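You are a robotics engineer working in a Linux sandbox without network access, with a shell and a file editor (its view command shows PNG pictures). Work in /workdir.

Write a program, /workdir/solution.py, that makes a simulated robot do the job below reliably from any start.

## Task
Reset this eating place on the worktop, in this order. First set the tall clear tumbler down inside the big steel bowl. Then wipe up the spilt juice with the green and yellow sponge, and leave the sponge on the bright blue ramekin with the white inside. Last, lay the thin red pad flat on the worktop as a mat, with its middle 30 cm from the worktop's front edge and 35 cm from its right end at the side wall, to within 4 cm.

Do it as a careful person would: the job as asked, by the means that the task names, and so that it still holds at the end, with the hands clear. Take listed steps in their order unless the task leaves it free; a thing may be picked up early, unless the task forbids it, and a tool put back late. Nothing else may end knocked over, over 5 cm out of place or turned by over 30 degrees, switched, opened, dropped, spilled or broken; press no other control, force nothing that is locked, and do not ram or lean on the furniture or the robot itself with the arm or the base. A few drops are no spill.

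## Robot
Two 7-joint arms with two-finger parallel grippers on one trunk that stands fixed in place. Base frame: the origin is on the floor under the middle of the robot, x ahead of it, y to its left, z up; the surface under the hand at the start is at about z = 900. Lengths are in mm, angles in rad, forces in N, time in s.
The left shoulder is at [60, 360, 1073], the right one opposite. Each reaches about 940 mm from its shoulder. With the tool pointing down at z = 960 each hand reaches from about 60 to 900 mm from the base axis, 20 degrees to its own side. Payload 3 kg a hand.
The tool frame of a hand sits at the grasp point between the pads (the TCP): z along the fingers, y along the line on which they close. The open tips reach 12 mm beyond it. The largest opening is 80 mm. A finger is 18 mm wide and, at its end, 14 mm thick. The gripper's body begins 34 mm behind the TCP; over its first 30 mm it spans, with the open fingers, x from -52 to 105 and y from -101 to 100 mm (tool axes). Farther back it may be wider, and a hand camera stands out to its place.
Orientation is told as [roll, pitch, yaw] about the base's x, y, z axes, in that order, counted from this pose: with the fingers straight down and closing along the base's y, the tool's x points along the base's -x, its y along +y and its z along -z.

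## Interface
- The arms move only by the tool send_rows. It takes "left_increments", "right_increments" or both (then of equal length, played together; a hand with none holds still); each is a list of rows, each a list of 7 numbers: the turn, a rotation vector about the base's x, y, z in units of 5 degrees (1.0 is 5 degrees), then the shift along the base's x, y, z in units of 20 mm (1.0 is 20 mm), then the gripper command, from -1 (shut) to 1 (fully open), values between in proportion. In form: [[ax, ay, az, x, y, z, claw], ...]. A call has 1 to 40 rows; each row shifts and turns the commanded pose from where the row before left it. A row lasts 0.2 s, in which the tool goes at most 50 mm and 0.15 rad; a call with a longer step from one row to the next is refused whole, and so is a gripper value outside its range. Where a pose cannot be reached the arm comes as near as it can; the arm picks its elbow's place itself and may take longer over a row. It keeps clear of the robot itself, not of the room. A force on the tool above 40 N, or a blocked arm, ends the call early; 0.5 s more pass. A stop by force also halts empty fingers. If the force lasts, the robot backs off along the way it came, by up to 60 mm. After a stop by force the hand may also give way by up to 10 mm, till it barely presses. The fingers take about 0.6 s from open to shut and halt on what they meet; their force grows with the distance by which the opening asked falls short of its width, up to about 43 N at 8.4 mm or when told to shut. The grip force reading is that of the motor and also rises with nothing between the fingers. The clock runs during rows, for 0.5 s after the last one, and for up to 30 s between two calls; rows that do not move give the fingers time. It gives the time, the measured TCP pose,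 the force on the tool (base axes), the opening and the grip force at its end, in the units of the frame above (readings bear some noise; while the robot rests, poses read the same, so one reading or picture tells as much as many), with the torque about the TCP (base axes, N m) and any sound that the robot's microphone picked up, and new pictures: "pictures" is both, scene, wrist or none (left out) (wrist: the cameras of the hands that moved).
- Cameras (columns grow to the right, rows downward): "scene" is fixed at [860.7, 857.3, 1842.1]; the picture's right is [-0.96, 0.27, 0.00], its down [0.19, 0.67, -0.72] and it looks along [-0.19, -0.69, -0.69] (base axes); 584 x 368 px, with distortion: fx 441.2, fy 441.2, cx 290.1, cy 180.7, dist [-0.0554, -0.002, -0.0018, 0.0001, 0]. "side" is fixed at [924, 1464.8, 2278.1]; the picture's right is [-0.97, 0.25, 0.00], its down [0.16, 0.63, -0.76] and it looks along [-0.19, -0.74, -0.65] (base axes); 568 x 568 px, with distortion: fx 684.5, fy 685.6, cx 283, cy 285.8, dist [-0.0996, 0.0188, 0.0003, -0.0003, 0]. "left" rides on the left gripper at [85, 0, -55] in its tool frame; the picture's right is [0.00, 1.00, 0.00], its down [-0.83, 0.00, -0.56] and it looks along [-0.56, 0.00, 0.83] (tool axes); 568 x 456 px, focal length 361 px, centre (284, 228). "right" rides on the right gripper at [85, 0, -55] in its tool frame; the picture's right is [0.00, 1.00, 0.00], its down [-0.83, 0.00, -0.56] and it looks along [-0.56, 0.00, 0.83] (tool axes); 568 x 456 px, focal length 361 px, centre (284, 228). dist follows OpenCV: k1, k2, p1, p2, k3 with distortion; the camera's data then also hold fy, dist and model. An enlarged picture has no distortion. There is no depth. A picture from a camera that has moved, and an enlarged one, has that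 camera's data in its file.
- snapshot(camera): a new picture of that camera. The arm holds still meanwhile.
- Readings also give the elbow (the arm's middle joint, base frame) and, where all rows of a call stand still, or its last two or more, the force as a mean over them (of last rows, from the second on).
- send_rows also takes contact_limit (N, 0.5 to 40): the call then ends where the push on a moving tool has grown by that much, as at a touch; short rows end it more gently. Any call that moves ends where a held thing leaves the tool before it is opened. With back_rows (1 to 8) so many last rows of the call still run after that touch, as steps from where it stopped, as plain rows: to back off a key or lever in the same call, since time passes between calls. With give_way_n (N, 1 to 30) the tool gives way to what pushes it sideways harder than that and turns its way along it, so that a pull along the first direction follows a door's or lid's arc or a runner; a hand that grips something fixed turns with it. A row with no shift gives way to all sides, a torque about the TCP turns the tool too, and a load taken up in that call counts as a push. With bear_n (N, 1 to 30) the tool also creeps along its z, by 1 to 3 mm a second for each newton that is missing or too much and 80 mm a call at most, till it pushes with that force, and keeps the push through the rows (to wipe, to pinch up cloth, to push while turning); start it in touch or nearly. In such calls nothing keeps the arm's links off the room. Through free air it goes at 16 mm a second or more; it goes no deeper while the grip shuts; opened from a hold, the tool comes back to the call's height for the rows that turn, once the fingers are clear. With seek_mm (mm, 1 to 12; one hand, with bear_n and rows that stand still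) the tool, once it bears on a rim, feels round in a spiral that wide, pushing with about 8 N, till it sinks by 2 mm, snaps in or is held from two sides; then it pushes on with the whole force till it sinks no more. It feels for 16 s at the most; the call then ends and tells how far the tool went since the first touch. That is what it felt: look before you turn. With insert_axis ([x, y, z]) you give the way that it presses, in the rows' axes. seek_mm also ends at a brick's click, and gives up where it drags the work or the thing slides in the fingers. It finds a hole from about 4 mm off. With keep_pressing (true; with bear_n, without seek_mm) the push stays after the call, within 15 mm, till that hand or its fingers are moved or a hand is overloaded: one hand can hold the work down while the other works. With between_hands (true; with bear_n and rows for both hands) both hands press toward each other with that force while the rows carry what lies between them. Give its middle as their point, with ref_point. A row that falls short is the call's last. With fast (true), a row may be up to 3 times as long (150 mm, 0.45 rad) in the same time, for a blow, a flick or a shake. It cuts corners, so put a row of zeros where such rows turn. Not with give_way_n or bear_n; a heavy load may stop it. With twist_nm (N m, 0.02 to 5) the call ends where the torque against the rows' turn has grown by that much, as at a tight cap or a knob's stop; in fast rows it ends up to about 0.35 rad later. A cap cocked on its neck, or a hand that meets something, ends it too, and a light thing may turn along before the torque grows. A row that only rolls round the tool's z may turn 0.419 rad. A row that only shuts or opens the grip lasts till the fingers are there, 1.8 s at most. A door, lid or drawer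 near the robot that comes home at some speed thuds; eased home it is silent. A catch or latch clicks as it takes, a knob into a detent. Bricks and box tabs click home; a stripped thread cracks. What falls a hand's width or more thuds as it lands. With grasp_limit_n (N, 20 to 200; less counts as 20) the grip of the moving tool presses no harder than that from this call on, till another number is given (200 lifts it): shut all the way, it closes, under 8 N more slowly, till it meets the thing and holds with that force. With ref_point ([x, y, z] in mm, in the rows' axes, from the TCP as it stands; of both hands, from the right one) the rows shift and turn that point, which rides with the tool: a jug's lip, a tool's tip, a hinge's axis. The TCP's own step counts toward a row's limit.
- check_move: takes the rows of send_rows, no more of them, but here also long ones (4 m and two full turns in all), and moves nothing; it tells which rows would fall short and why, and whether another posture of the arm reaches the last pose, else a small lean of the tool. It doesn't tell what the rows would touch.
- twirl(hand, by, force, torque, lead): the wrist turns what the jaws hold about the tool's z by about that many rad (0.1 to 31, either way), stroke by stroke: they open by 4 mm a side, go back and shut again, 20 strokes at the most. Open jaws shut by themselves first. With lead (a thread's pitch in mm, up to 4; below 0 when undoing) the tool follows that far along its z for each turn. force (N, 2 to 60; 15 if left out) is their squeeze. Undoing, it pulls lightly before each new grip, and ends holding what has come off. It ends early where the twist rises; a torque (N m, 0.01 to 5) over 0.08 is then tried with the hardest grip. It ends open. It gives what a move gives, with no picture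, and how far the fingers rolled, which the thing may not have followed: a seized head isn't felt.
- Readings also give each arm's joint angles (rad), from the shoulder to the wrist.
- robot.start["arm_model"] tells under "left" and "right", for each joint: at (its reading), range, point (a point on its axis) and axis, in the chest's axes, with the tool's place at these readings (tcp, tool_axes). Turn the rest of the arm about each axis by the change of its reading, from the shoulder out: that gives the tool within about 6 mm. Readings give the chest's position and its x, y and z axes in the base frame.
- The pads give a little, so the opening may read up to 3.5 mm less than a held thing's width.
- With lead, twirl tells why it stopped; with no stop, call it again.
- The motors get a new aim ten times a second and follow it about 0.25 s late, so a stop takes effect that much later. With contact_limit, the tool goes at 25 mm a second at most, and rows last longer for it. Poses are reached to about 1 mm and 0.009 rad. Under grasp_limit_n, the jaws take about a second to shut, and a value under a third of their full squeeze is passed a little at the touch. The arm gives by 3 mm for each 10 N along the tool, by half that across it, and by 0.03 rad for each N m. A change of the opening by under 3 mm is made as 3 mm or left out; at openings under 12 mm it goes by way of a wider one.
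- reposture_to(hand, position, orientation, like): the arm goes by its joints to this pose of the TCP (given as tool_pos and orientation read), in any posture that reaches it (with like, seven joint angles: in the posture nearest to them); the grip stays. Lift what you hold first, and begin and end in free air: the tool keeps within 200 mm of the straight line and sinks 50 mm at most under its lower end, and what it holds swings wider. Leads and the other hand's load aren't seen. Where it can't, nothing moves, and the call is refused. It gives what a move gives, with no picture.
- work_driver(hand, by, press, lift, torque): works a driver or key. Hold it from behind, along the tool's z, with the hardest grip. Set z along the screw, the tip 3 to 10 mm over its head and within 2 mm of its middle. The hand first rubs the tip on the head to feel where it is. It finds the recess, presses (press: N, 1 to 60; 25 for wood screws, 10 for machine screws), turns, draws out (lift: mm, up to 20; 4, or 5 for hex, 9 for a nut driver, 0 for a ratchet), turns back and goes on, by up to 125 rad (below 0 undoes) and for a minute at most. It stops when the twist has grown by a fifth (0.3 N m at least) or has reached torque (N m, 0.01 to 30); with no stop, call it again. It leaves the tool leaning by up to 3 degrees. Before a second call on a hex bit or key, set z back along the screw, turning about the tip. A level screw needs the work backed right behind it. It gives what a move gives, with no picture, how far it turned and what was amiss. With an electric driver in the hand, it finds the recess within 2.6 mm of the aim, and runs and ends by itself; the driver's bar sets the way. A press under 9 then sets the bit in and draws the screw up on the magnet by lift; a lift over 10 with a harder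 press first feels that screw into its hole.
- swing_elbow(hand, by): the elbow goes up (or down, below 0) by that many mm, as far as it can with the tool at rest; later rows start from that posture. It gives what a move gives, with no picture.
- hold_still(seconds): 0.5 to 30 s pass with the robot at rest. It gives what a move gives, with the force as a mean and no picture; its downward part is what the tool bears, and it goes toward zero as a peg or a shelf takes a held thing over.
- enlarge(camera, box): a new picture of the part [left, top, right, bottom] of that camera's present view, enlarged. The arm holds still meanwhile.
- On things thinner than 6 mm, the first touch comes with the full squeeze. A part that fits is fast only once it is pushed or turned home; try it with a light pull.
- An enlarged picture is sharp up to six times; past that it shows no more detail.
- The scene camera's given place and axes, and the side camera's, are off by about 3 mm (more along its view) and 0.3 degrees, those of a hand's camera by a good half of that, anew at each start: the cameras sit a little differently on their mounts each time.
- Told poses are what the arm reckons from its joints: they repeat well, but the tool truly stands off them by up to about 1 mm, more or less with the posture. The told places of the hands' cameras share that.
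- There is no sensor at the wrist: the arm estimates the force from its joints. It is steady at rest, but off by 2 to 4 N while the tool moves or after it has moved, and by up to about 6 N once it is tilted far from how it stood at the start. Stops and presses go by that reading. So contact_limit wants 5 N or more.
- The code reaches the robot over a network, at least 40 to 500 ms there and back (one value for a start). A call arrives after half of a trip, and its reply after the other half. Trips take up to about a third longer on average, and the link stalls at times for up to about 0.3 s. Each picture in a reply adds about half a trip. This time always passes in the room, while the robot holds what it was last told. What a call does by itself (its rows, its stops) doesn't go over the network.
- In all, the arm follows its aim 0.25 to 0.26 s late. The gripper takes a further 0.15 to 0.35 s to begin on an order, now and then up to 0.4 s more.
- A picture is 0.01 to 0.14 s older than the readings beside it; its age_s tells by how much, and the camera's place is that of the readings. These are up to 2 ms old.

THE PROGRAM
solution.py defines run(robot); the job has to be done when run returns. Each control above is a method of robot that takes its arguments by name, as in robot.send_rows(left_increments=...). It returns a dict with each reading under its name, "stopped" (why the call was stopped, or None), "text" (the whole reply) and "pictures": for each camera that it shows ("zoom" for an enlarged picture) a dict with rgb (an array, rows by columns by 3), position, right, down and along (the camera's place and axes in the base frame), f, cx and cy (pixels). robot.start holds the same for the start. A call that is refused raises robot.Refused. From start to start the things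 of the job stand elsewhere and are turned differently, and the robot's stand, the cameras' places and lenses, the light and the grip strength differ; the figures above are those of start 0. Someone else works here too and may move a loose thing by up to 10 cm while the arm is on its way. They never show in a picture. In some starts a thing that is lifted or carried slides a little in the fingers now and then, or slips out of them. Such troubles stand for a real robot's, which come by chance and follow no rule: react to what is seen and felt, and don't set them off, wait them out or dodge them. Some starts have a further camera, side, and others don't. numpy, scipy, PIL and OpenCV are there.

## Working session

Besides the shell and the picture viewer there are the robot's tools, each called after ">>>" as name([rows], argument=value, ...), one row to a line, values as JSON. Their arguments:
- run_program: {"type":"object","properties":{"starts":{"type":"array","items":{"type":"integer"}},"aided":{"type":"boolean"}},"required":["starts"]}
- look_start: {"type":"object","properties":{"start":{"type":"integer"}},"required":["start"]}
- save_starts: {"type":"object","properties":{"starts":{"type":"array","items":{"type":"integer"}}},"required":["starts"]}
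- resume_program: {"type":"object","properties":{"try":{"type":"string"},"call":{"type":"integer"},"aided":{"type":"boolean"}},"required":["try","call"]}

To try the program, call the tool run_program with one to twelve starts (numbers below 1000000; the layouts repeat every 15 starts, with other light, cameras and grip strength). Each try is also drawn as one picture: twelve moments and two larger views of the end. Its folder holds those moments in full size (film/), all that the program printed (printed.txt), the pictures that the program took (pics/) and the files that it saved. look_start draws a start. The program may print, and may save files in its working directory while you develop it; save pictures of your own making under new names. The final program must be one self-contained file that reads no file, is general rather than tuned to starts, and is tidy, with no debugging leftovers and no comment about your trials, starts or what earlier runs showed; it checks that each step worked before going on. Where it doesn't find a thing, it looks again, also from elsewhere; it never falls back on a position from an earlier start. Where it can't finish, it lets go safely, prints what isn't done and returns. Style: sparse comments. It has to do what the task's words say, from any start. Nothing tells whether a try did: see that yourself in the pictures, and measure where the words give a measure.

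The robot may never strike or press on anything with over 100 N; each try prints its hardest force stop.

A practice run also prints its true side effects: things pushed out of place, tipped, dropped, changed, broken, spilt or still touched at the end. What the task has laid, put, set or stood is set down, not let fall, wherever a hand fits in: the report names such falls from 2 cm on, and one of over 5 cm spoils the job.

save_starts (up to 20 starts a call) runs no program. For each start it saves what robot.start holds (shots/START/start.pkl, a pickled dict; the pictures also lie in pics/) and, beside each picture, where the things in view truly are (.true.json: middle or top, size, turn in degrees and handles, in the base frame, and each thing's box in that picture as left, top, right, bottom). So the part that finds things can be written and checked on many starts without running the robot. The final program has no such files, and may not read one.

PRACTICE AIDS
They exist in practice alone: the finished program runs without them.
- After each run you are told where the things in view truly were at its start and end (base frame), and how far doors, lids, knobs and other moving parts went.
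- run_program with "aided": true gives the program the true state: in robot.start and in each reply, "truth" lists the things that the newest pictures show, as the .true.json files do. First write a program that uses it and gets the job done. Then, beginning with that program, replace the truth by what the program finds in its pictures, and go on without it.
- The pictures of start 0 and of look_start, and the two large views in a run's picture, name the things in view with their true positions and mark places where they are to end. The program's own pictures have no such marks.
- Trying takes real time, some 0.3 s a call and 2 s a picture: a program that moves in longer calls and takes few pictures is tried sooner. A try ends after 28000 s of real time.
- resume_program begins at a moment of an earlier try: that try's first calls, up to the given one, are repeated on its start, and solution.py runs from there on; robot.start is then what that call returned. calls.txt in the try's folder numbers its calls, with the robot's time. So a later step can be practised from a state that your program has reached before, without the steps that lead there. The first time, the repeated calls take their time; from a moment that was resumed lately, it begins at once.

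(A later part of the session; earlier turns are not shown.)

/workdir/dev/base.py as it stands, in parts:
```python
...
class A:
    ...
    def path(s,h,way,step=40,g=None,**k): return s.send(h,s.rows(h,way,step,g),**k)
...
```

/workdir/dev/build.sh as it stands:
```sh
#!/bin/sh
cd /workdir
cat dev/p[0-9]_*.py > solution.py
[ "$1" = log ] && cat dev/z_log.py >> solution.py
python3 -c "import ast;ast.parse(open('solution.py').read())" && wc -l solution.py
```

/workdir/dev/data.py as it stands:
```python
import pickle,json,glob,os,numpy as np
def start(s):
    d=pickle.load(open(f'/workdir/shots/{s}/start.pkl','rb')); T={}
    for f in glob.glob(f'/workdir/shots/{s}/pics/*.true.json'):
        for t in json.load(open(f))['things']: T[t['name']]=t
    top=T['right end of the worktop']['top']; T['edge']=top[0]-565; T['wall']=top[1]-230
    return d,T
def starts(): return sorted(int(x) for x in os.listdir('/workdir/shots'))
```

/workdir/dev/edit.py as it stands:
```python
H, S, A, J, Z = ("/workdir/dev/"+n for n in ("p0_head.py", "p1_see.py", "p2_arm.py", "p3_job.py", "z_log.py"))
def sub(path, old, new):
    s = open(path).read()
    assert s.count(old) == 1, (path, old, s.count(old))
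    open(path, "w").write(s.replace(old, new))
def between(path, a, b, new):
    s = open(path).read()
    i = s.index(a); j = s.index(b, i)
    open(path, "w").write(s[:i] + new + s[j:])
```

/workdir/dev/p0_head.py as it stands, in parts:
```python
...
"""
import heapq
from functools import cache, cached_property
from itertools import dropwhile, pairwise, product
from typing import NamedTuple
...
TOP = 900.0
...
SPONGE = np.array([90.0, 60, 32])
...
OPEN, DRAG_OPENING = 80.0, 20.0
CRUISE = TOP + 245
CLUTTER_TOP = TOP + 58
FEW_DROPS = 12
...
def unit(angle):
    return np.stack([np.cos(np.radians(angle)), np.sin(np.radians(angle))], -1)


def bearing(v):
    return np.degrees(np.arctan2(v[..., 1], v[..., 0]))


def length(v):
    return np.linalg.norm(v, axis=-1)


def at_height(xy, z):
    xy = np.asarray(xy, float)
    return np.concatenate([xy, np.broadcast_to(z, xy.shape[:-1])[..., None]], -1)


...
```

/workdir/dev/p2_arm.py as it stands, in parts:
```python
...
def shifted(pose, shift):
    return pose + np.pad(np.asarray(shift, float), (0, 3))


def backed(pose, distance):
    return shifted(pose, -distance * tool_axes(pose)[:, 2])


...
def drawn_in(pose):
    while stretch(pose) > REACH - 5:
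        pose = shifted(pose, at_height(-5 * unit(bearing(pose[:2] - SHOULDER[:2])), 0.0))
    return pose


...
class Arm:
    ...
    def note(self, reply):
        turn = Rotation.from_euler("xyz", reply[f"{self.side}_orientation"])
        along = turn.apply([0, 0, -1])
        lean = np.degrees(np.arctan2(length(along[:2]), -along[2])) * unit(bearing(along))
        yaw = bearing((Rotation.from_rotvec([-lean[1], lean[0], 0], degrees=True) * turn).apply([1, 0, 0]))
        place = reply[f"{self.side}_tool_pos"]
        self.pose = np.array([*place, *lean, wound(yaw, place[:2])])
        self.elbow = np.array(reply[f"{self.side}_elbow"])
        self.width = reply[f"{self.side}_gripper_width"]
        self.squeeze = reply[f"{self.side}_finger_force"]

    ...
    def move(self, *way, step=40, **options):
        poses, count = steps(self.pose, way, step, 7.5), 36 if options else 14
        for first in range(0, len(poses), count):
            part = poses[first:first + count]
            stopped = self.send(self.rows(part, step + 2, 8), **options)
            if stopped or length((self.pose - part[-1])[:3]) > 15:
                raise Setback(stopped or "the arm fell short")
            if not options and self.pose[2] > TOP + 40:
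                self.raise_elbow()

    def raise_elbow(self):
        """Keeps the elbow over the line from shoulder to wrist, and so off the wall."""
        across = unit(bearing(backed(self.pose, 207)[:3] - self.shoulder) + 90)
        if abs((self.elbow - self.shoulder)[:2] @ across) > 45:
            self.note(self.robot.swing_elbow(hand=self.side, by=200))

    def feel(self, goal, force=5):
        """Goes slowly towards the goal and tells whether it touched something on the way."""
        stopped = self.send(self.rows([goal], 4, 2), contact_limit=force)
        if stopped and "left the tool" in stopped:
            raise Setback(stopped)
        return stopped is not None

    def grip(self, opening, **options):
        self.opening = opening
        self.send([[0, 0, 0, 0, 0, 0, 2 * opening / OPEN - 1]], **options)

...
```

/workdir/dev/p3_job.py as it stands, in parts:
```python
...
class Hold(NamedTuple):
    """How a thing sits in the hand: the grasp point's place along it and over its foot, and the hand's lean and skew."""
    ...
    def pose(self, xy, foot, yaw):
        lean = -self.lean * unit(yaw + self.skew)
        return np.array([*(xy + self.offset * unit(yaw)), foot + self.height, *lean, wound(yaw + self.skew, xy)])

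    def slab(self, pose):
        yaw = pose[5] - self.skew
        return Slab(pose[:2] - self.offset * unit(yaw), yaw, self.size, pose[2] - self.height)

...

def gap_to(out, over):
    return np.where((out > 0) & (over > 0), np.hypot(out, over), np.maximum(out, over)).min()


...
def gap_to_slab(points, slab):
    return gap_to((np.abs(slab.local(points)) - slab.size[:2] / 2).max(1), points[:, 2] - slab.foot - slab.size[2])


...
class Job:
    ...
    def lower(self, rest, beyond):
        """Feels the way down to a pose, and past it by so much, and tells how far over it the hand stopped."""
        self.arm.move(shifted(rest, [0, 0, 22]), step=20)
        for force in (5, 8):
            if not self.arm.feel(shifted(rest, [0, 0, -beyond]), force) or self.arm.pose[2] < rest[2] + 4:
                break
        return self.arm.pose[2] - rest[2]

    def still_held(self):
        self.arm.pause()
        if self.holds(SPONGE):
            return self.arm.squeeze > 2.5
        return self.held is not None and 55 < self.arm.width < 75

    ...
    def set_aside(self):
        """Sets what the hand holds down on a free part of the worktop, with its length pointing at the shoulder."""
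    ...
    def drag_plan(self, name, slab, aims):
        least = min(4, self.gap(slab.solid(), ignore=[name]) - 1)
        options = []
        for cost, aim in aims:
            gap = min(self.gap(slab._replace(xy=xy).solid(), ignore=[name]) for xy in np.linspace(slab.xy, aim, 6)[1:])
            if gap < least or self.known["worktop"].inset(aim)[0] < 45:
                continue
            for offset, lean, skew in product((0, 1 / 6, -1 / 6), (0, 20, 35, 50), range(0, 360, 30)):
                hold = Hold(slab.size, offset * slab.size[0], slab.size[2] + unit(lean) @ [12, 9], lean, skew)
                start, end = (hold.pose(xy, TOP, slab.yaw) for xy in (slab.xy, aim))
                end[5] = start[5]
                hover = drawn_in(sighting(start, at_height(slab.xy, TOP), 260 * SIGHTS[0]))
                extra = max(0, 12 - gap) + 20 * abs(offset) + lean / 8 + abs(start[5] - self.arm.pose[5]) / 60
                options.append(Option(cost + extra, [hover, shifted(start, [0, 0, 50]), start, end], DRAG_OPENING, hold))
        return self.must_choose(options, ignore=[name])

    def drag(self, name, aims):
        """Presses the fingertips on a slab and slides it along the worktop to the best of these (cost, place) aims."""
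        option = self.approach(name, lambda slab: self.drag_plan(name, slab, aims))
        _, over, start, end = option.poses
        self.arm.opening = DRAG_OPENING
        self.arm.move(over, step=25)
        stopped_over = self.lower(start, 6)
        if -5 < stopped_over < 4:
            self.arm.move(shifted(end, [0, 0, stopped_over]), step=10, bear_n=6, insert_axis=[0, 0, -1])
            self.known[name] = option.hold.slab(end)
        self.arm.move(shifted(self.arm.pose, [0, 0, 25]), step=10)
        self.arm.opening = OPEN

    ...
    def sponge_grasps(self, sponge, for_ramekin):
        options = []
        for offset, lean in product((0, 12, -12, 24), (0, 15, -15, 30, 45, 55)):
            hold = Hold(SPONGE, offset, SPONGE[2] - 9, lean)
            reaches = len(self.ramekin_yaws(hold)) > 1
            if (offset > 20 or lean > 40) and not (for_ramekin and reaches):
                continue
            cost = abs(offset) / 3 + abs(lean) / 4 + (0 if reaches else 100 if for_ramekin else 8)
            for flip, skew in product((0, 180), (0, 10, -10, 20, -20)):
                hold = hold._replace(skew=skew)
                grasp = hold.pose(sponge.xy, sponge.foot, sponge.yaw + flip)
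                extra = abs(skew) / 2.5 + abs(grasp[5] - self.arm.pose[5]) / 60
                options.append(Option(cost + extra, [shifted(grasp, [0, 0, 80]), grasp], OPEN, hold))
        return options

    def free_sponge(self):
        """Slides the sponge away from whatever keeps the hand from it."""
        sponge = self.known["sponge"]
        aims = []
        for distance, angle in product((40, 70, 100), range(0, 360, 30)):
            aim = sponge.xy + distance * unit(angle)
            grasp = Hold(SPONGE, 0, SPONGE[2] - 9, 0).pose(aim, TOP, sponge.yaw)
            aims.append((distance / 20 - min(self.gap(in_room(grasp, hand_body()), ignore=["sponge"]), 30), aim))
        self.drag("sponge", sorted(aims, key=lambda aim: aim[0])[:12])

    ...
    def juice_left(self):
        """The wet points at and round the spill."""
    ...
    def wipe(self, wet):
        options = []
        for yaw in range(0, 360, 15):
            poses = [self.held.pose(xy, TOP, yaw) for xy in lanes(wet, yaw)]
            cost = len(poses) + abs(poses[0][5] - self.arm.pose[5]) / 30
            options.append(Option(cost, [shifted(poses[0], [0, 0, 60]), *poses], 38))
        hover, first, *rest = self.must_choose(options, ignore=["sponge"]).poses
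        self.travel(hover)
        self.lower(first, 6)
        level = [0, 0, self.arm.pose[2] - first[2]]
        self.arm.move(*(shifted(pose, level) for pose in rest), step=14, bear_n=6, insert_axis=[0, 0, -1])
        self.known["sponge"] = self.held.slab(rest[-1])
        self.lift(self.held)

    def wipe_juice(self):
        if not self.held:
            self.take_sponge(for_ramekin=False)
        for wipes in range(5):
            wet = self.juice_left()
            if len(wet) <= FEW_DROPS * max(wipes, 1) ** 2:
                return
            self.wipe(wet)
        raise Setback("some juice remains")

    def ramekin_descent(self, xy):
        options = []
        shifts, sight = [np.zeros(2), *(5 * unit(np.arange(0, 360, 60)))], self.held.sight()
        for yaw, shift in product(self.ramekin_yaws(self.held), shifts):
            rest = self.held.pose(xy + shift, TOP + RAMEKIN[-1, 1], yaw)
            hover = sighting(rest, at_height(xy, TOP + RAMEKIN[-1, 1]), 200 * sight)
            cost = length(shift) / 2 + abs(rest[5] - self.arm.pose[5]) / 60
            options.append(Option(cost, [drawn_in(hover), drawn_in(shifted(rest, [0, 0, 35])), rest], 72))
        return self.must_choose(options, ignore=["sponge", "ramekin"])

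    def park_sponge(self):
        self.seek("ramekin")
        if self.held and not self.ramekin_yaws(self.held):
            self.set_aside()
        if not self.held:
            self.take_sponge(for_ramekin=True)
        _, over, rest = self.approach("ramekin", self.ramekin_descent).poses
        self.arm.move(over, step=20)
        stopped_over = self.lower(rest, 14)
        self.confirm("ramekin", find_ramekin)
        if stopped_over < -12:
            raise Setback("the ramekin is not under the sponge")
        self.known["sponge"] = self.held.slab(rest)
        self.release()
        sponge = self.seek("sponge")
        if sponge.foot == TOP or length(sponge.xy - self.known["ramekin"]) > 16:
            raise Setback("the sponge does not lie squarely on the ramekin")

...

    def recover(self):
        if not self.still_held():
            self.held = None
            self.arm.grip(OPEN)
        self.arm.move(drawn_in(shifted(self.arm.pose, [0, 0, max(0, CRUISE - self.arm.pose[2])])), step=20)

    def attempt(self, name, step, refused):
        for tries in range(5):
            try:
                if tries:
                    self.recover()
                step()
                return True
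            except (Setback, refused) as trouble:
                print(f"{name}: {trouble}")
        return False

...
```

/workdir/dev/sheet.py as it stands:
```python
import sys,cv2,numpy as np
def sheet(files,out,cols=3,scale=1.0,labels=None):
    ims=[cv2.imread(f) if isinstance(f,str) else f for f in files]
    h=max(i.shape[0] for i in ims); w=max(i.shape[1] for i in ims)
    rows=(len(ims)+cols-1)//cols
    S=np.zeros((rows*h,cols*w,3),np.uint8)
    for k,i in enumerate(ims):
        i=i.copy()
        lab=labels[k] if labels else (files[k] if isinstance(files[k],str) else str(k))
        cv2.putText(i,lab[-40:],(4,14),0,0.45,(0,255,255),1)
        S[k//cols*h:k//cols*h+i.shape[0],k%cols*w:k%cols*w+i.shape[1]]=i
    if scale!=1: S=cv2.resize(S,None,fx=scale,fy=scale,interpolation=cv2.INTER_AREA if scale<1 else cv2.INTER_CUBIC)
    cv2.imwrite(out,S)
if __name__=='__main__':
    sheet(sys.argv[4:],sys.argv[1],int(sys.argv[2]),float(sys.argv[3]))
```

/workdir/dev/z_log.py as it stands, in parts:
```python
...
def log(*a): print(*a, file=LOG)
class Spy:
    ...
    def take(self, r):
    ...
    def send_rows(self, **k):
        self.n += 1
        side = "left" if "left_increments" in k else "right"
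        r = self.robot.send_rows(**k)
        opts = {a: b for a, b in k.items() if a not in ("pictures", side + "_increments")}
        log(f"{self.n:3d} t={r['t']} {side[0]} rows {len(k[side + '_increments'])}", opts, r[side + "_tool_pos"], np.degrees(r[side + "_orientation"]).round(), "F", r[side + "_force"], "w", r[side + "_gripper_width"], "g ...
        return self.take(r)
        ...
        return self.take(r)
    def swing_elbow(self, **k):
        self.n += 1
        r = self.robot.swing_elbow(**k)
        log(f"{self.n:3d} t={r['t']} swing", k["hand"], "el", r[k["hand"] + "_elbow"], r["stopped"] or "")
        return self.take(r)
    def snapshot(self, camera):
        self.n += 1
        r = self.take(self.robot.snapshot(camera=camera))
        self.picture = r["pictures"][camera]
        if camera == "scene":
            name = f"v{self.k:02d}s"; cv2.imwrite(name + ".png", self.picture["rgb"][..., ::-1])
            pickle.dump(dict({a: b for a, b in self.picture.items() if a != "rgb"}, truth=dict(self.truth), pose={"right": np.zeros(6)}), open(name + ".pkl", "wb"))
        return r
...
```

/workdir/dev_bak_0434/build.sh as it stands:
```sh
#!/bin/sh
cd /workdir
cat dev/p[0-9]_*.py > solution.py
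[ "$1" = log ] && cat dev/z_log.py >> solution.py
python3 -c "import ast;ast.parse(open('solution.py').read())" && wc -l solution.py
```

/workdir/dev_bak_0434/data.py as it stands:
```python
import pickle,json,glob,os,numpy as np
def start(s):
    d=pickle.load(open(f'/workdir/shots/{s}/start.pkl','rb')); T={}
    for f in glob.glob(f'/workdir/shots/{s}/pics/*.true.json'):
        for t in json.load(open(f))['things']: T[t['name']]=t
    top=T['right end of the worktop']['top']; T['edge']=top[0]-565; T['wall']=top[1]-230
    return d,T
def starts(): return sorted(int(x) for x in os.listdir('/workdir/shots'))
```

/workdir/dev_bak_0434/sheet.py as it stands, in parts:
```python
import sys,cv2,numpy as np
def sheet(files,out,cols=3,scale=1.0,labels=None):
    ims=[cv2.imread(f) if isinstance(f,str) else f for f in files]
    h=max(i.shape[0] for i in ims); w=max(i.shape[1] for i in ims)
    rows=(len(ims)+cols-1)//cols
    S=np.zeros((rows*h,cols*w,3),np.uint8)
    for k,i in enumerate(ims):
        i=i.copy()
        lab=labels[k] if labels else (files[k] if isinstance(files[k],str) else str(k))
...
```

View /workdir/runs/014_start4/film.png

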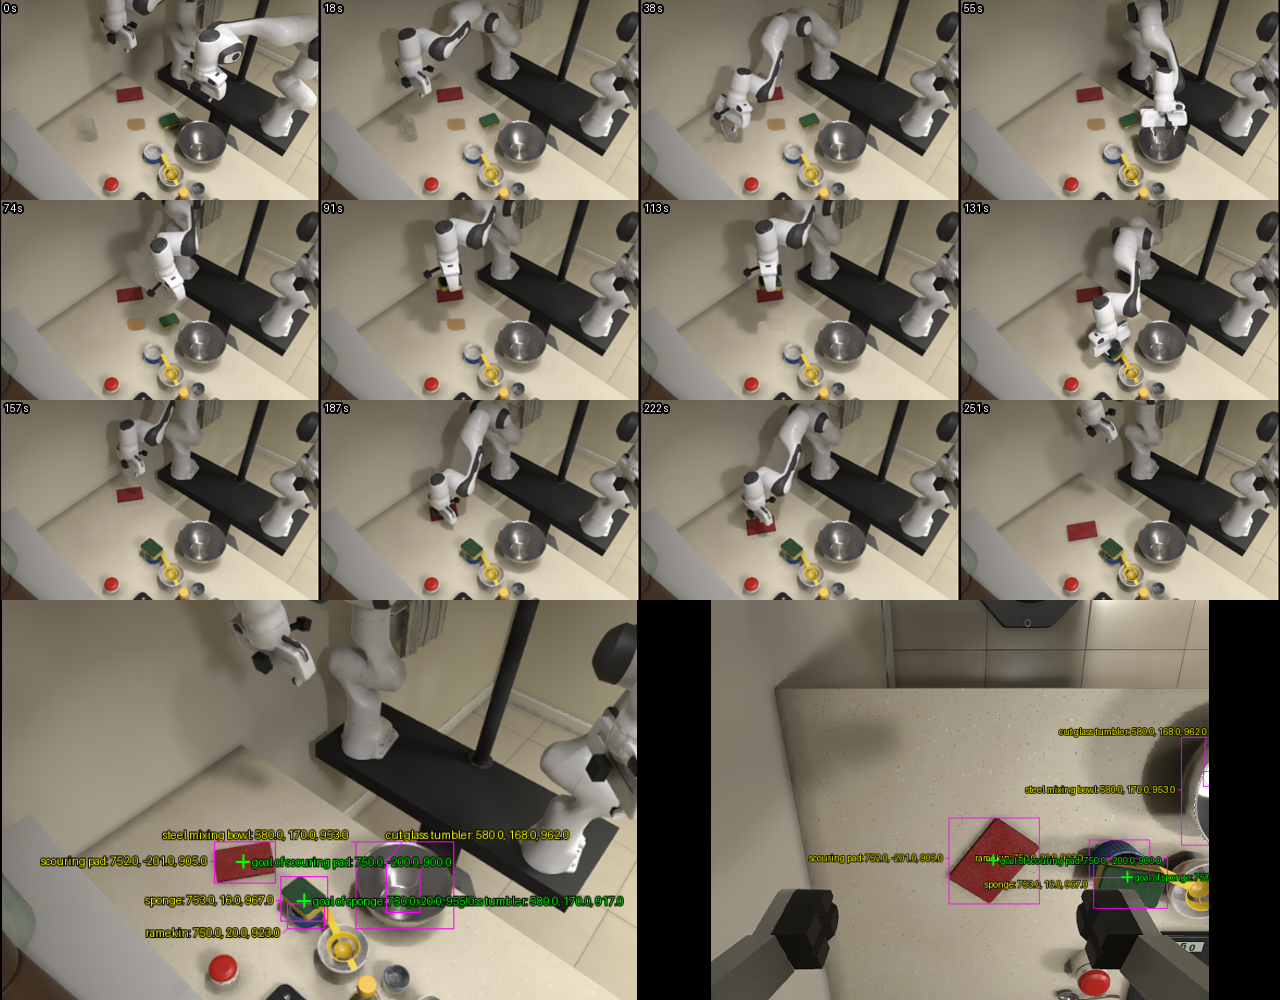

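```bash
cd /workdir; cat dev/lib.py; python3 dev/sheet.py dev/a.png 3 0.8 runs/014_start4/v02.png runs/014_start4/v03.png runs/014_start4/v10.png runs/014_start4/v14.png runs/014_start4/v15.png runs/014_start4/v17.png; grep "look" runs/014_start4/log.txt | head -20
```

```text
import sys,time,glob,pickle,os; sys.path.insert(0,'/workdir/dev')
exec(''.join(open(f).read() for f in sorted(glob.glob('/workdir/dev/p[0-9]_*.py'))))
from data import *
from sheet import sheet
np.set_printoptions(suppress=True,precision=1,linewidth=250)
NAMES = {"tumbler": "cut glass tumbler", "bowl": "steel mixing bowl", "ramekin": "ramekin", "sponge": "sponge", "pad": "scouring pad"}
def load(f,width=80):
    p=pickle.load(open(f,'rb')); side='left' if f.endswith('l.pkl') else 'right'
    if 'rgb' not in p: p['rgb']=cv2.imread(f[:-3]+'png')[...,::-1]
    pose=p['pose'][side]; width=p.get('width',width)
    parts=finger_parts(round(width))+([] if p.get('load') is None else [p['load']])
    v=View(p,p.get('white'),() if f.endswith('s.pkl') else [in_room(pose,q) for q in parts])
    return v,p
      look ('worktop',) ramekin[ 2.3 -2.2] pad[-0.8 -1.5] sponge[-0.2 -1.6] worktop@[ 454. -546.] 0.9s
      look ('tumbler', 'spill') ramekin[ 2.2 -2.2] pad[-0.5 -1.7] sponge[-0.1 -1.8] tumbler[-0.4 -2.3] spill@[ 671.4 -182. ] 1.3s
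      look () bowl[-1. -1.] ramekin[ 1.1 -1.7] pad[-1.4 -1.1] sponge[-0.5 -2. ] 0.7s
      look ('tumbler',) tumbler[ 2.6 -1.7] 1.1s
      look ('tumbler',) tumbler[-0.4  2. ] 1.4s
      look ('tumbler',) tumbler[0.3 0.3] 1.1s
      look ('bowl',) bowl[-2.7 -1.7] ramekin[-0.9 -0.6] 0.9s
      look () bowl[-1.  -0.3] 0.8s
      look ('sponge',) pad[-0.2  4. ] sponge[-1.3  0.8] 0.8s
      look ('sponge',) sponge[-0.1  1.6] 0.6s
      look () ramekin[1.  2.2] pad[1.6 1.3] 0.7s
      look () bowl[1.3 7. ] ramekin[1.5 2.4] 0.6s
      look ('ramekin',) ramekin[1.  2.4] 0.8s
      look ('ramekin',) ramekin[2.1 0.9] 0.8s
      look ('sponge',) bowl[2.3 3.3] 0.7s
      look ('sponge',) bowl[2.7 3.7] 0.6s
      look ('sponge',) ramekin[ 3.4 -5.5] pad[-0.7 -2. ] 0.6s
      look ('sponge',) bowl[-1.  -0.3] pad[-0.8 -0.2] sponge[ 2.7 -2.5] 0.6s
      look ('pad',) pad[-0.4 -2. ] 0.6s
      look ('pad',) pad[-0.4 -1.7] 0.5s
```

View /workdir/dev/a.png

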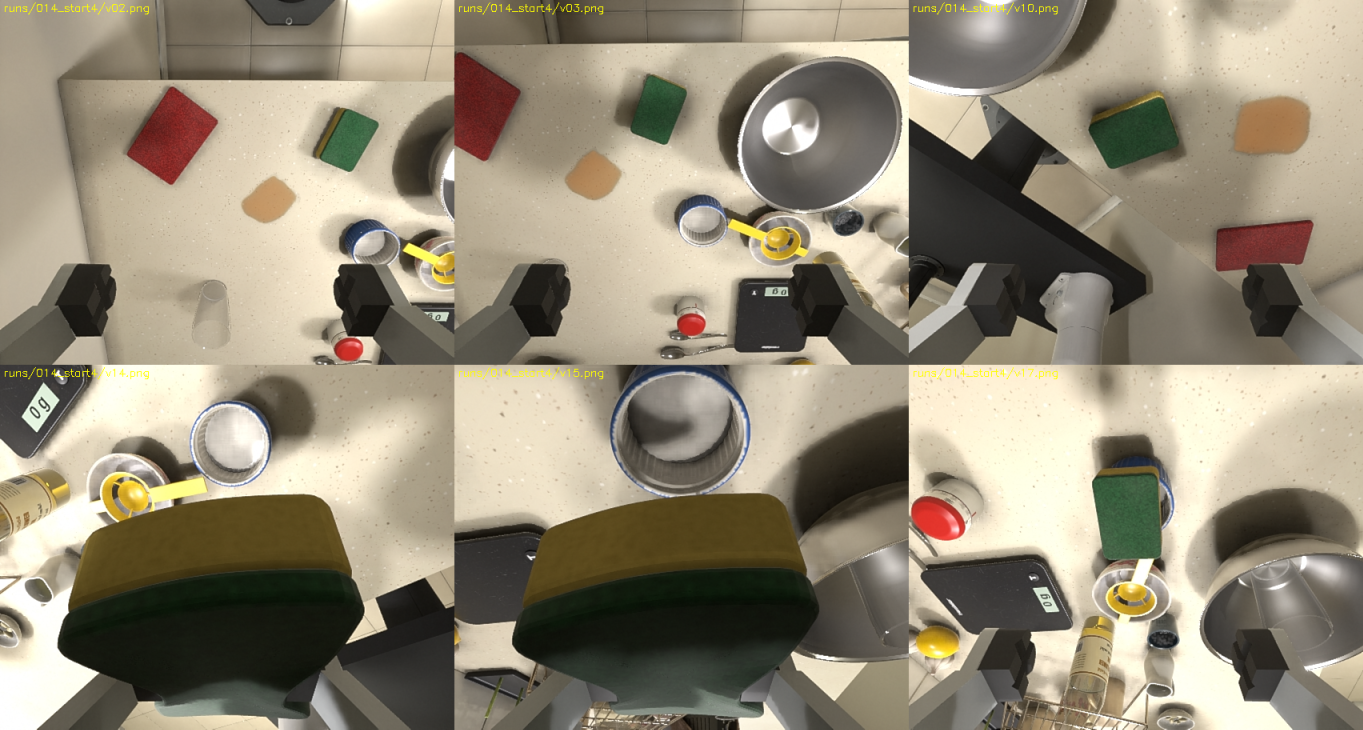

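```bash
cd /workdir; for f in runs/0*_start*/log.txt; do if grep -q "left the tool" $f; then grep -B3 -A3 "left the tool" $f | grep -v "^!!" | grep "left the tool\|truth moved" | sed 's/el \[[^]]*\]//; s/stopped in.*//' | grep -A1 "r rows" | grep -v "w 3[0-9]\.\|w 4[0-3]\." | grep -A1 "r rows"| sed "s|^|$f |" | cut -c1-200; fi; done; ls -d runs/*/ | wc -l; grep -l "sponge" runs/*/log.txt | wc -l
```

```text
40
21
```

```bash
cd /workdir; ls runs; grep -l "left the tool" runs/*/printed.txt runs/*/log.txt; grep -h "left the tool" runs/*/log.txt runs/*/printed.txt | sed 's/el \[[^]]*\]//' | cut -c1-190
```

```text
002_start0
003_start0
004_start0
004_start11
004_start14
005_start8
007_start1
007_start13
007_start2
007_start21
007_start26
007_start9
008_start1
008_start13
009_start1
010_start9
011_start13
011_start2
011_start8
011_start9
012_start10
012_start15
012_start23
012_start28
012_start3
012_start5
013_start3
014_start10
014_start11
014_start12
014_start14
014_start24
014_start3
014_start38
014_start4
014_start6
014_start7
015_start6
016_start3
017_start11
runs/003_start0/printed.txt
runs/004_start11/printed.txt
runs/011_start13/printed.txt
runs/012_start3/printed.txt
runs/009_start1/log.txt
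runs/011_start13/log.txt
runs/011_start2/log.txt
runs/011_start9/log.txt
runs/012_start23/log.txt
runs/012_start3/log.txt
runs/014_start11/log.txt
runs/014_start3/log.txt
runs/014_start38/log.txt
runs/014_start7/log.txt
 37 t=74.2 r rows 1 {} [577.1, -5.6, 923.8] [  0.  -0. 102.] F [-1.9, -0.3, 0.4] w 30.8 gf 11.6  stopped in row 1 (right hand): the held thing left the tool; the commanded pose is now the me
 78 t=134.7 r rows 4 {} [757.0, -219.0, 923.0] [   1.   45. -167.] F [-2.5, -0.4, 4.3] w 36.5 gf 8.2  stopped in row 1 (right hand): the held thing left the tool; the commanded pose is now t
!! stopped in row 1 (right hand): the held thing left the tool; the commanded pose is now the measured one
 44 t=74.5 r rows 1 {} [536.6, -37.0, 923.0] [ 0.  0. 79.] F [-1.9, -0.4, 1.4] w 36.5 gf 8.3  stopped in row 1 (right hand): the held thing left the tool; the commanded pose is now the measu
 50 t=78.5 r rows 1 {} [454.9, -87.2, 923.4] [  0.   0. 147.] F [-0.9, -0.5, 2.3] w 37.2 gf 8.3  stopped in row 1 (right hand): the held thing left the tool; the commanded pose is now the me
 56 t=112.6 r rows 1 {} [587.3, -15.3, 923.4] [  0.  15. -25.] F [-0.6, 0.2, 2.1] w 39.3 gf 8.2  stopped in row 1 (right hand): the held thing left the tool; the commanded pose is now the me
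 22 t=38.3 r rows 14 {} [763.8, -228.8, 1114.5] [  -0.   35. -169.] F [1.0, -0.3, -1.7] w 32.4 gf 0.0  stopped in row 4 (right hand): the held thing left the tool; the commanded pose is now 
!! stopped in row 4 (right hand): the held thing left the tool; the commanded pose is now the measured one
 47 t=96.7 r rows 1 {} [553.2, -22.7, 923.4] [ -0. -15.  72.] F [-0.9, 0.3, -0.7] w 36.9 gf 8.4  stopped in row 1 (right hand): the held thing left the tool; the commanded pose is now the me
 46 t=74.0 r rows 1 {} [462.8, -49.1, 923.0] [   0.   30. -158.] F [2.4, -0.9, 0.8] w 40.5 gf 7.3  stopped in row 1 (right hand): the held thing left the tool; the commanded pose is now the 
 59 t=99.4 r rows 1 {} [485.0, -79.3, 923.0] [ 0. -0.  2.] F [-0.2, 0.6, 1.8] w 38.5 gf 8.0  stopped in row 1 (right hand): the held thing left the tool; the commanded pose is now the measur
 46 t=84.6 r rows 1 {} [541.6, -6.2, 924.0] [ -0. -15. 104.] F [-0.7, 0.2, 2.3] w 32.0 gf 10.5  stopped in row 1 (right hand): the held thing left the tool; the commanded pose is now the mea
 80 t=150.3 r rows 1 {} [670.3, -214.9, 923.5] [ 0. 30. 13.] F [0.0, -0.3, 2.5] w 37.1 gf 8.3  stopped in row 1 (right hand): the held thing left the tool; the commanded pose is now the meas
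t=34.5 (3.5s) right [570.5, 74.3, 921.7] [0.0, 0.003, 0.576] F [0.5, -1.3, 1.3] w 49.9 gf 5.3 q [0.403, 0.56, 0.347, 1.707, -0.229, 0.918, 0.267]  stopped in row 2 (right hand): the held thi
t=25.8 right [ 887.  -308.7 1036.    35.1    2.1  183.6] F [0.5, 0.1, -0.3] w 20.1 gf 0.2 q [0.126, 0.675, -0.082, 1.401, 0.091, 0.456, -3.194]  stopped in row 4 (right hand): the held thing
leave the sponge on the ramekin: stopped in row 1 (right hand): the held thing left the tool; the commanded pose is now the measured one
set the tumbler in the bowl: stopped in row 4 (right hand): the held thing left the tool; the commanded pose is now the measured one
```

```bash
cd /workdir/dev; cat > /tmp/ed1.py <<'E'
import sys; sys.path.insert(0,'/workdir/dev')
from edit import *
sub(H, "import heapq\n", "import heapq\nfrom contextlib import suppress\n")
sub(A, '''        self.elbow = np.array(reply[f"{self.side}_elbow"])
''', '''        self.reading = {"position": place, "orientation": reply[f"{self.side}_orientation"]}
        self.joints = reply[f"{self.side}_joint angles"]
''')
sub(A, "36 if options else 14", "36 if options else 9")
sub(A, '''            if not options and self.pose[2] > TOP + 40:
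                self.raise_elbow()
''', '''            if not options and self.pose[2] > TOP + 50 and abs(self.joints[2]) > 0.3:
                self.raise_elbow()
''')
between(A, "    def raise_elbow", "    def feel", '''    def raise_elbow(self):
        """Untwists the upper arm, which brings the elbow over the line from shoulder to wrist and off the wall."""
        heading = np.radians(bearing(backed(self.pose, 207)[:3] - self.shoulder))
        like = [float(heading), self.joints[1], 0.0, *self.joints[3:]]
        with suppress(self.robot.Refused):
            self.note(self.robot.reposture_to(hand=self.side, like=like, **self.reading))

''')
sub(J, "np.maximum(out, over)).min()", "np.maximum(out, over)).min(initial=np.inf)")
sub(J, '''def gap_to(out, over):''', '''def tip_depth(lean):
    """How far the fingertips reach under the grasp point."""
    return unit(abs(lean)) @ [12, 9]


def gap_to(out, over):''')
sub(J, "slab.size[2] + unit(lean) @ [12, 9], lean, skew)", "slab.size[2] + tip_depth(lean), lean, skew)")
sub(J, '''            self.arm.move(shifted(end, [0, 0, stopped_over]), step=10, bear_n=6, insert_axis=[0, 0, -1])
''', '''            level = [0, 0, min(stopped_over, 0) - option.hold.size[2] / 6]
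            self.arm.move(shifted(start, level), shifted(end, level), step=5, contact_limit=20)
''')
sub(J, "hold = Hold(SPONGE, offset, SPONGE[2] - 9, lean)", "hold = Hold(SPONGE, offset, TIPS_OVER_FOOT + tip_depth(lean), lean)")
sub(J, "grasp = Hold(SPONGE, 0, SPONGE[2] - 9, 0)", "grasp = Hold(SPONGE, 0, TIPS_OVER_FOOT + tip_depth(0), 0)")
sub(H, "CRUISE = ", "TIPS_OVER_FOOT = 12.5\nCRUISE = ")
between(J, "        self.lower(first, 6)", "        self.known[\"sponge\"] = self.held.slab(rest[-1])", '''        level = [0, 0, max(self.lower(first, 6) - 5, 4 - TIPS_OVER_FOOT)]
        self.arm.move(*(shifted(pose, level) for pose in (first, *rest)), step=12)
''')
sub(J, '''        for wipes in range(5):
            wet = self.juice_left()
            if len(wet) <= FEW_DROPS * max(wipes, 1) ** 2:
                return
            self.wipe(wet)
        raise''', '''        for wipes in range(5):
            wet = self.juice_left()
            if len(wet) <= FEW_DROPS * max(wipes, 1) ** 2:
                return
            self.wipe(wet)
        self.set_aside()
        raise''')
sub(J, '''            cost = length(shift) / 2 + abs(rest[5] - self.arm.pose[5]) / 60
''', '''            room = gap_to_slab(at_height(self.clutter, CLUTTER_TOP), self.held.slab(rest))
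            cost = length(shift) / 2 + 2 * max(0, 18 - room) + abs(rest[5] - self.arm.pose[5]) / 60
''')
sub(J, 'self.known["ramekin"]) > 16', 'self.known["ramekin"]) > 22')
between(J, "    def recover", "    def attempt", '''    def recover(self):
        if self.held and not self.still_held():
            self.held = None
            self.arm.grip(OPEN)
        self.arm.move(drawn_in(shifted(self.arm.pose, [0, 0, max(0, CRUISE - self.arm.pose[2])])), step=20)
        if not self.held:
            self.arm.opening = OPEN

''')
between(Z, "    def swing_elbow", "    def snapshot", '''    def reposture_to(self, **k):
        self.n += 1
        try: r = self.robot.reposture_to(**k)
        except self.Refused as e: log(f"{self.n:3d} REFUSED reposture", e); raise
        log(f"{self.n:3d} t={r['t']} repo", k["hand"], r[k["hand"] + "_tool_pos"], "el", r[k["hand"] + "_elbow"], "q3", r[k["hand"] + "_joint angles"][2], r["stopped"] or "")
        return self.take(r)
''')
sub(Z, '''"el", r[side + "_elbow"], (r''', '''"el", r[side + "_elbow"], "q3", r[side + "_joint angles"][2], (r''')
E
python3 /tmp/ed1.py; sh build.sh log; grep -n "def move" -A12 p2_arm.py
```

```text
1137 solution.py
115:    def move(self, *way, step=40, **options):
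116-        poses, count = steps(self.pose, way, step, 7.5), 36 if options else 9
117-        for first in range(0, len(poses), count):
118-            part = poses[first:first + count]
119-            stopped = self.send(self.rows(part, step + 2, 8), **options)
120-            if stopped or length((self.pose - part[-1])[:3]) > 15:
121-                raise Setback(stopped or "the arm fell short")
122-            if not options and self.pose[2] > TOP + 50 and abs(self.joints[2]) > 0.3:
123-                self.raise_elbow()
124-
125-    def raise_elbow(self):
126-        """Untwists the upper arm, which brings the elbow over the line from shoulder to wrist and off the wall."""
127-        heading = np.radians(bearing(backed(self.pose, 207)[:3] - self.shoulder))
```

>>> run_program(starts=[3,4,12,43,53,25,16,17,20,30], aided=true)

```text
start 3: the program ran to its end; ended at 344 s after 211 calls; force stops 0; side effects: sponge tipped; sponge was dropped, not set down; picture: runs/018_start3/film.png
truly, at the start (base frame, mm): cut glass tumbler middle [764.0, -226.0, 959.0], turned -38.0 degrees; steel mixing bowl middle [504.0, 157.0, 953.0], turned -179.0 degrees; sponge middle [461.0, -49.0, 916.0]; ramekin middle [733.0, -39.0, 923.0], turned -170.0 degrees; scouring pad middle [606.0, -412.0, 905.0], turned -128.0 degrees; right end of the worktop top [965.0, -320.0, 900.0], turned -90.0 degrees; oil bottle cap middle [820.0, 285.0, 1113.0], turned -80.0 degrees; yellow egg separator middle [720.0, 138.0, 944.0], turned -115.0 degrees; oil bottle middle [820.0, 285.0, 1009.0], turned -80.0 degrees; clean floral bowl middle [730.0, 160.0, 928.0], turned -90.0 degrees; salt pot middle [700.0, 285.0, 920.0], turned -90.0 degrees; lemon juice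 jug middle [715.0, 395.0, 940.0], turned 110.0 degrees
truly, at the end (base frame, mm): cut glass tumbler middle [504.0, 155.0, 962.0], turned 0.0 degrees; steel mixing bowl middle [504.0, 157.0, 953.0], turned -179.0 degrees; sponge middle [681.0, -291.0, 916.0]; ramekin middle [733.0, -39.0, 923.0], turned -170.0 degrees; scouring pad middle [606.0, -412.0, 905.0], turned -128.0 degrees; right end of the worktop top [965.0, -320.0, 900.0], turned -90.0 degrees
truly, parts that move: dial turns from 0 (shut) to 355 (open) degrees: 0 at the start, 0 to 0 on the way, 0 at the end; kitchen scale tare button slides from 0 (shut) to 2 (open) mm: -0 at the start, -0 to -0 on the way, -0 at the end
leave the sponge on the ramekin: the arm fell short
leave the sponge on the ramekin: the arm fell short
leave the sponge on the ramekin: the arm fell short
leave the sponge on the ramekin: the arm fell short
leave the sponge on the ramekin: the arm fell short
Not done: leave the sponge on the ramekin; lay the pad in its place

start 4: the program ran to its end; ended at 203 s after 116 calls; force stops 0; side effects: none; picture: runs/018_start4/film.png
truly, at the start (base frame, mm): cut glass tumbler middle [881.0, -288.0, 959.0], turned 40.0 degrees; steel mixing bowl middle [580.0, 170.0, 953.0], turned -90.0 degrees; sponge middle [548.0, -54.0, 916.0]; ramekin middle [750.0, 20.0, 923.0], turned -90.0 degrees; scouring pad middle [548.0, -359.0, 905.0], turned 143.0 degrees; right end of the worktop top [1015.0, -320.0, 900.0], turned -90.0 degrees; yellow egg separator middle [770.0, 138.0, 944.0], turned -115.0 degrees; clean floral bowl middle [780.0, 160.0, 928.0], turned -90.0 degrees; oil bottle cap middle [870.0, 285.0, 1113.0], turned -80.0 degrees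; salt pot middle [750.0, 285.0, 920.0], turned -90.0 degrees
truly, at the end (base frame, mm): cut glass tumbler middle [579.0, 169.0, 962.0], turned 77.0 degrees; steel mixing bowl middle [580.0, 170.0, 953.0], turned -90.0 degrees; sponge middle [757.0, 18.0, 962.0]; ramekin middle [750.0, 20.0, 923.0], turned -90.0 degrees; scouring pad middle [746.0, -201.0, 905.0], turned 143.0 degrees; right end of the worktop top [1015.0, -320.0, 900.0], turned -90.0 degrees
truly, parts that move: dial turns from 0 (shut) to 355 (open) degrees: 0 at the start, 0 to 0 on the way, 0 at the end; kitchen scale tare button slides from 0 (shut) to 2 (open) mm: -0 at the start, -0 to -0 on the way, -0 at the end
All done.

start 12: the program ran to its end; ended at 188 s after 117 calls; force stops 0; side effects: none; picture: runs/018_start12/film.png
truly, at the start (base frame, mm): cut glass tumbler middle [796.0, -183.0, 959.0], turned 41.0 degrees; steel mixing bowl middle [492.0, 163.0, 953.0], turned 10.0 degrees; sponge middle [497.0, -56.0, 916.0]; ramekin middle [700.0, 20.0, 923.0], turned -90.0 degrees; scouring pad middle [512.0, -352.0, 905.0], turned -26.0 degrees; right end of the worktop top [965.0, -320.0, 900.0], turned -90.0 degrees; yellow egg separator middle [720.0, 138.0, 944.0], turned -115.0 degrees; oil bottle cap middle [820.0, 285.0, 1113.0], turned -80.0 degrees; clean floral bowl middle [730.0, 160.0, 928.0], turned -90.0 degrees; salt pot middle [700.0, 285.0, 920.0], turned -90.0 degrees; oil bottle middle [820.0, 285.0, 1009.0], turned -80.0 degrees; lemon juice jug middle [715.0, 395.0, 940.0], turned 110.0 degrees
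truly, at the end (base frame, mm): cut glass tumbler middle [492.0, 164.0, 962.0], turned 78.0 degrees; steel mixing bowl middle [492.0, 163.0, 953.0], turned 10.0 degrees; sponge middle [708.0, 17.0, 962.0]; ramekin middle [700.0, 20.0, 923.0], turned -90.0 degrees; scouring pad middle [695.0, -199.0, 905.0], turned -27.0 degrees; right end of the worktop top [965.0, -320.0, 900.0], turned -90.0 degrees
truly, parts that move: dial turns from 0 (shut) to 355 (open) degrees: 0 at the start, 0 to 0 on the way, 0 at the end; kitchen scale tare button slides from 0 (shut) to 2 (open) mm: -0 at the start, -0 to -0 on the way, -0 at the end
All done.

start 43: the program ran to its end; ended at 228 s after 147 calls; force stops 0; side effects: none; picture: runs/018_start43/film.png
truly, at the start (base frame, mm): cut glass tumbler middle [871.0, -304.0, 959.0], turned 154.0 degrees; steel mixing bowl middle [593.0, 193.0, 953.0], turned -8.0 degrees; sponge middle [590.0, -37.0, 916.0]; ramekin middle [925.0, -25.0, 923.0], turned 177.0 degrees; scouring pad middle [601.0, -296.0, 905.0], turned -3.0 degrees; right end of the worktop top [1065.0, -320.0, 900.0], turned -90.0 degrees; yellow egg separator middle [820.0, 138.0, 944.0], turned -115.0 degrees; clean floral bowl middle [830.0, 160.0, 928.0], turned -90.0 degrees; oil bottle cap middle [920.0, 285.0, 1113.0], turned -80.0 degrees
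truly, at the end (base frame, mm): cut glass tumbler middle [590.0, 189.0, 962.0], turned -169.0 degrees; steel mixing bowl middle [593.0, 193.0, 953.0], turned -8.0 degrees; sponge middle [930.0, -26.0, 962.0]; ramekin middle [925.0, -25.0, 923.0], turned 177.0 degrees; scouring pad middle [799.0, -201.0, 905.0], turned -3.0 degrees; right end of the worktop top [1065.0, -320.0, 900.0], turned -90.0 degrees
truly, parts that move: dial turns from 0 (shut) to 355 (open) degrees: 0 at the start, 0 to 0 on the way, 0 at the end; kitchen scale tare button slides from 0 (shut) to 2 (open) mm: -0 at the start, -0 to -0 on the way, -0 at the end
leave the sponge on the ramekin: stopped in row 4 (right hand): the held thing left the tool; the commanded pose is now the measured one
All done.

start 53: the program ran to its end; ended at 260 s after 133 calls; force stops 0; side effects: none; picture: runs/018_start53/film.png
truly, at the start (base frame, mm): cut glass tumbler middle [811.0, -203.0, 959.0], turned -128.0 degrees; steel mixing bowl middle [530.0, 170.0, 953.0], turned -90.0 degrees; sponge middle [535.0, 6.0, 916.0]; ramekin middle [700.0, 20.0, 923.0], turned -90.0 degrees; scouring pad middle [484.0, -248.0, 905.0], turned 3.0 degrees; right end of the worktop top [965.0, -320.0, 900.0], turned -90.0 degrees; oil bottle cap middle [820.0, 285.0, 1113.0], turned -80.0 degrees; yellow egg separator middle [720.0, 138.0, 944.0], turned -115.0 degrees; clean floral bowl middle [730.0, 160.0, 928.0], turned -90.0 degrees; salt pot middle [700.0, 285.0, 920.0], turned -90.0 degrees; oil bottle middle [820.0, 285.0, 1009.0], turned -80.0 degrees
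truly, at the end (base frame, mm): cut glass tumbler middle [528.0, 169.0, 962.0], turned -87.0 degrees; steel mixing bowl middle [530.0, 170.0, 953.0], turned -90.0 degrees; sponge middle [706.0, 17.0, 962.0]; ramekin middle [700.0, 20.0, 923.0], turned -90.0 degrees; scouring pad middle [696.0, -193.0, 905.0], turned 3.0 degrees; right end of the worktop top [965.0, -320.0, 900.0], turned -90.0 degrees
truly, parts that move: dial turns from 0 (shut) to 355 (open) degrees: 0 at the start, 0 to 0 on the way, 0 at the end; kitchen scale tare button slides from 0 (shut) to 2 (open) mm: -0 at the start, -0 to -0 on the way, -0 at the end
All done.

start 25: the program ran to its end; ended at 244 s after 120 calls; force stops 0; side effects: none; picture: runs/018_start25/film.png
truly, at the start (base frame, mm): cut glass tumbler middle [778.0, -183.0, 959.0], turned -123.0 degrees; steel mixing bowl middle [562.0, 175.0, 953.0], turned -90.0 degrees; sponge middle [571.0, -15.0, 916.0]; ramekin middle [750.0, 20.0, 923.0], turned -90.0 degrees; scouring pad middle [555.0, -437.0, 905.0], turned -32.0 degrees; right end of the worktop top [1015.0, -320.0, 900.0], turned -90.0 degrees
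truly, at the end (base frame, mm): cut glass tumbler middle [561.0, 179.0, 962.0], turned -89.0 degrees; steel mixing bowl middle [562.0, 175.0, 953.0], turned -90.0 degrees; sponge middle [753.0, 14.0, 962.0]; ramekin middle [750.0, 20.0, 923.0], turned -90.0 degrees; scouring pad middle [747.0, -194.0, 905.0], turned -33.0 degrees; right end of the worktop top [1015.0, -320.0, 900.0], turned -90.0 degrees
truly, parts that move: dial turns from 0 (shut) to 355 (open) degrees: 0 at the start, 0 to 0 on the way, 0 at the end; kitchen scale tare button slides from 0 (shut) to 2 (open) mm: -0 at the start, -0 to -0 on the way, -0 at the end
All done.

start 16: the program ran to its end; ended at 232 s after 116 calls; force stops 0; side effects: none; picture: runs/018_start16/film.png
truly, at the start (base frame, mm): cut glass tumbler middle [729.0, -216.0, 959.0], turned -50.0 degrees; steel mixing bowl middle [530.0, 170.0, 953.0], turned -90.0 degrees; sponge middle [577.0, -6.0, 916.0]; ramekin middle [700.0, 20.0, 923.0], turned -90.0 degrees; scouring pad middle [460.0, -332.0, 905.0], turned 54.0 degrees; right end of the worktop top [965.0, -320.0, 900.0], turned -90.0 degrees; oil bottle cap middle [820.0, 285.0, 1113.0], turned -80.0 degrees; yellow egg separator middle [720.0, 138.0, 944.0], turned -115.0 degrees; clean floral bowl middle [730.0, 160.0, 928.0], turned -90.0 degrees; salt pot middle [700.0, 285.0, 920.0], turned -90.0 degrees; oil bottle middle [820.0, 285.0, 1009.0], turned -80.0 degrees; lemon juice jug middle [715.0, 395.0, 940.0], turned 110.0 degrees
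truly, at the end (base frame, mm): cut glass tumbler middle [528.0, 170.0, 962.0], turned -14.0 degrees; steel mixing bowl middle [530.0, 170.0, 953.0], turned -90.0 degrees; sponge middle [703.0, 18.0, 962.0]; ramekin middle [700.0, 20.0, 923.0], turned -90.0 degrees; scouring pad middle [702.0, -194.0, 905.0], turned 54.0 degrees; right end of the worktop top [965.0, -320.0, 900.0], turned -90.0 degrees
truly, parts that move: dial turns from 0 (shut) to 355 (open) degrees: 0 at the start, 0 to 0 on the way, 0 at the end; kitchen scale tare button slides from 0 (shut) to 2 (open) mm: -0 at the start, -0 to -0 on the way, -0 at the end
lay the pad in its place: stopped in row 6 (right hand): the arm was blocked; the commanded pose is now the measured one
All done.

start 17: the program ran to its end; ended at 183 s after 114 calls; force stops 0; side effects: none; picture: runs/018_start17/film.png
truly, at the start (base frame, mm): cut glass tumbler middle [898.0, -296.0, 959.0], turned -146.0 degrees; steel mixing bowl middle [541.0, 168.0, 953.0], turned 94.0 degrees; sponge middle [534.0, -37.0, 916.0]; ramekin middle [750.0, 20.0, 923.0], turned -90.0 degrees; scouring pad middle [714.0, -360.0, 905.0], turned -113.0 degrees; right end of the worktop top [1015.0, -320.0, 900.0], turned -90.0 degrees; oil bottle cap middle [870.0, 285.0, 1113.0], turned -80.0 degrees; yellow egg separator middle [770.0, 138.0, 944.0], turned -115.0 degrees; clean floral bowl middle [780.0, 160.0, 928.0], turned -90.0 degrees; salt pot middle [750.0, 285.0, 920.0], turned -90.0 degrees; oil bottle middle [870.0, 285.0, 1009.0], turned -80.0 degrees; lemon juice jug middle [765.0, 395.0, 940.0], turned 110.0 degrees
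truly, at the end (base frame, mm): cut glass tumbler middle [537.0, 165.0, 962.0], turned -103.0 degrees; steel mixing bowl middle [541.0, 168.0, 953.0], turned 94.0 degrees; sponge middle [750.0, 18.0, 962.0]; ramekin middle [750.0, 20.0, 923.0], turned -90.0 degrees; scouring pad middle [751.0, -197.0, 905.0], turned -114.0 degrees; right end of the worktop top [1015.0, -320.0, 900.0], turned -90.0 degrees
truly, parts that move: dial turns from 0 (shut) to 355 (open) degrees: 0 at the start, 0 to 0 on the way, 0 at the end; kitchen scale tare button slides from 0 (shut) to 2 (open) mm: -0 at the start, -0 to -0 on the way, -0 at the end
All done.

start 20: the program ran to its end; ended at 205 s after 132 calls; force stops 0; side effects: none; picture: runs/018_start20/film.png
truly, at the start (base frame, mm): cut glass tumbler middle [733.0, -303.0, 959.0], turned -119.0 degrees; steel mixing bowl middle [530.0, 120.0, 953.0], turned -90.0 degrees; sponge middle [588.0, -81.0, 916.0]; ramekin middle [717.0, -77.0, 923.0], turned 18.0 degrees; scouring pad middle [507.0, -387.0, 905.0], turned -12.0 degrees; right end of the worktop top [965.0, -370.0, 900.0], turned -90.0 degrees; oil bottle cap middle [820.0, 235.0, 1113.0], turned -80.0 degrees; yellow egg separator middle [720.0, 88.0, 944.0], turned -115.0 degrees; oil bottle middle [820.0, 235.0, 1009.0], turned -80.0 degrees; clean floral bowl middle [730.0, 110.0, 928.0], turned -90.0 degrees; salt pot middle [700.0, 235.0, 920.0], turned -90.0 degrees; lemon juice jug middle [715.0, 345.0, 940.0], turned 110.0 degrees
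truly, at the end (base frame, mm): cut glass tumbler middle [529.0, 119.0, 962.0], turned -80.0 degrees; steel mixing bowl middle [530.0, 120.0, 953.0], turned -90.0 degrees; sponge middle [718.0, -75.0, 962.0]; ramekin middle [717.0, -77.0, 923.0], turned 18.0 degrees; scouring pad middle [691.0, -253.0, 905.0], turned -13.0 degrees; right end of the worktop top [965.0, -370.0, 900.0], turned -90.0 degrees
truly, parts that move: dial turns from 0 (shut) to 355 (open) degrees: 0 at the start, 0 to 0 on the way, 0 at the end; kitchen scale tare button slides from 0 (shut) to 2 (open) mm: -0 at the start, -0 to -0 on the way, -0 at the end
leave the sponge on the ramekin: the ramekin has been moved
All done.

start 30: the program ran to its end; ended at 200 s after 121 calls; force stops 0; side effects: none; picture: runs/018_start30/film.png
truly, at the start (base frame, mm): cut glass tumbler middle [756.0, -277.0, 959.0], turned 153.0 degrees; steel mixing bowl middle [508.0, 276.0, 953.0], turned -77.0 degrees; sponge middle [571.0, 74.0, 916.0]; ramekin middle [700.0, 20.0, 923.0], turned -90.0 degrees; scouring pad middle [537.0, -334.0, 905.0], turned 161.0 degrees; right end of the worktop top [965.0, -320.0, 900.0], turned -90.0 degrees; oil bottle cap middle [820.0, 285.0, 1113.0], turned -80.0 degrees; yellow egg separator middle [720.0, 138.0, 944.0], turned -115.0 degrees; clean floral bowl middle [730.0, 160.0, 928.0], turned -90.0 degrees; salt pot middle [700.0, 285.0, 920.0], turned -90.0 degrees; oil bottle middle [820.0, 285.0, 1009.0], turned -80.0 degrees; lemon juice jug middle [715.0, 395.0, 940.0], turned 110.0 degrees
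truly, at the end (base frame, mm): cut glass tumbler middle [507.0, 275.0, 962.0], turned -159.0 degrees; steel mixing bowl middle [508.0, 276.0, 953.0], turned -77.0 degrees; sponge middle [704.0, 18.0, 962.0]; ramekin middle [700.0, 20.0, 923.0], turned -90.0 degrees; scouring pad middle [698.0, -197.0, 905.0], turned 161.0 degrees; right end of the worktop top [965.0, -320.0, 900.0], turned -90.0 degrees
truly, parts that move: dial turns from 0 (shut) to 355 (open) degrees: 0 at the start, 0 to 0 on the way, 0 at the end; kitchen scale tare button slides from 0 (shut) to 2 (open) mm: -0 at the start, -0 to -0 on the way, -0 at the end
All done.
```

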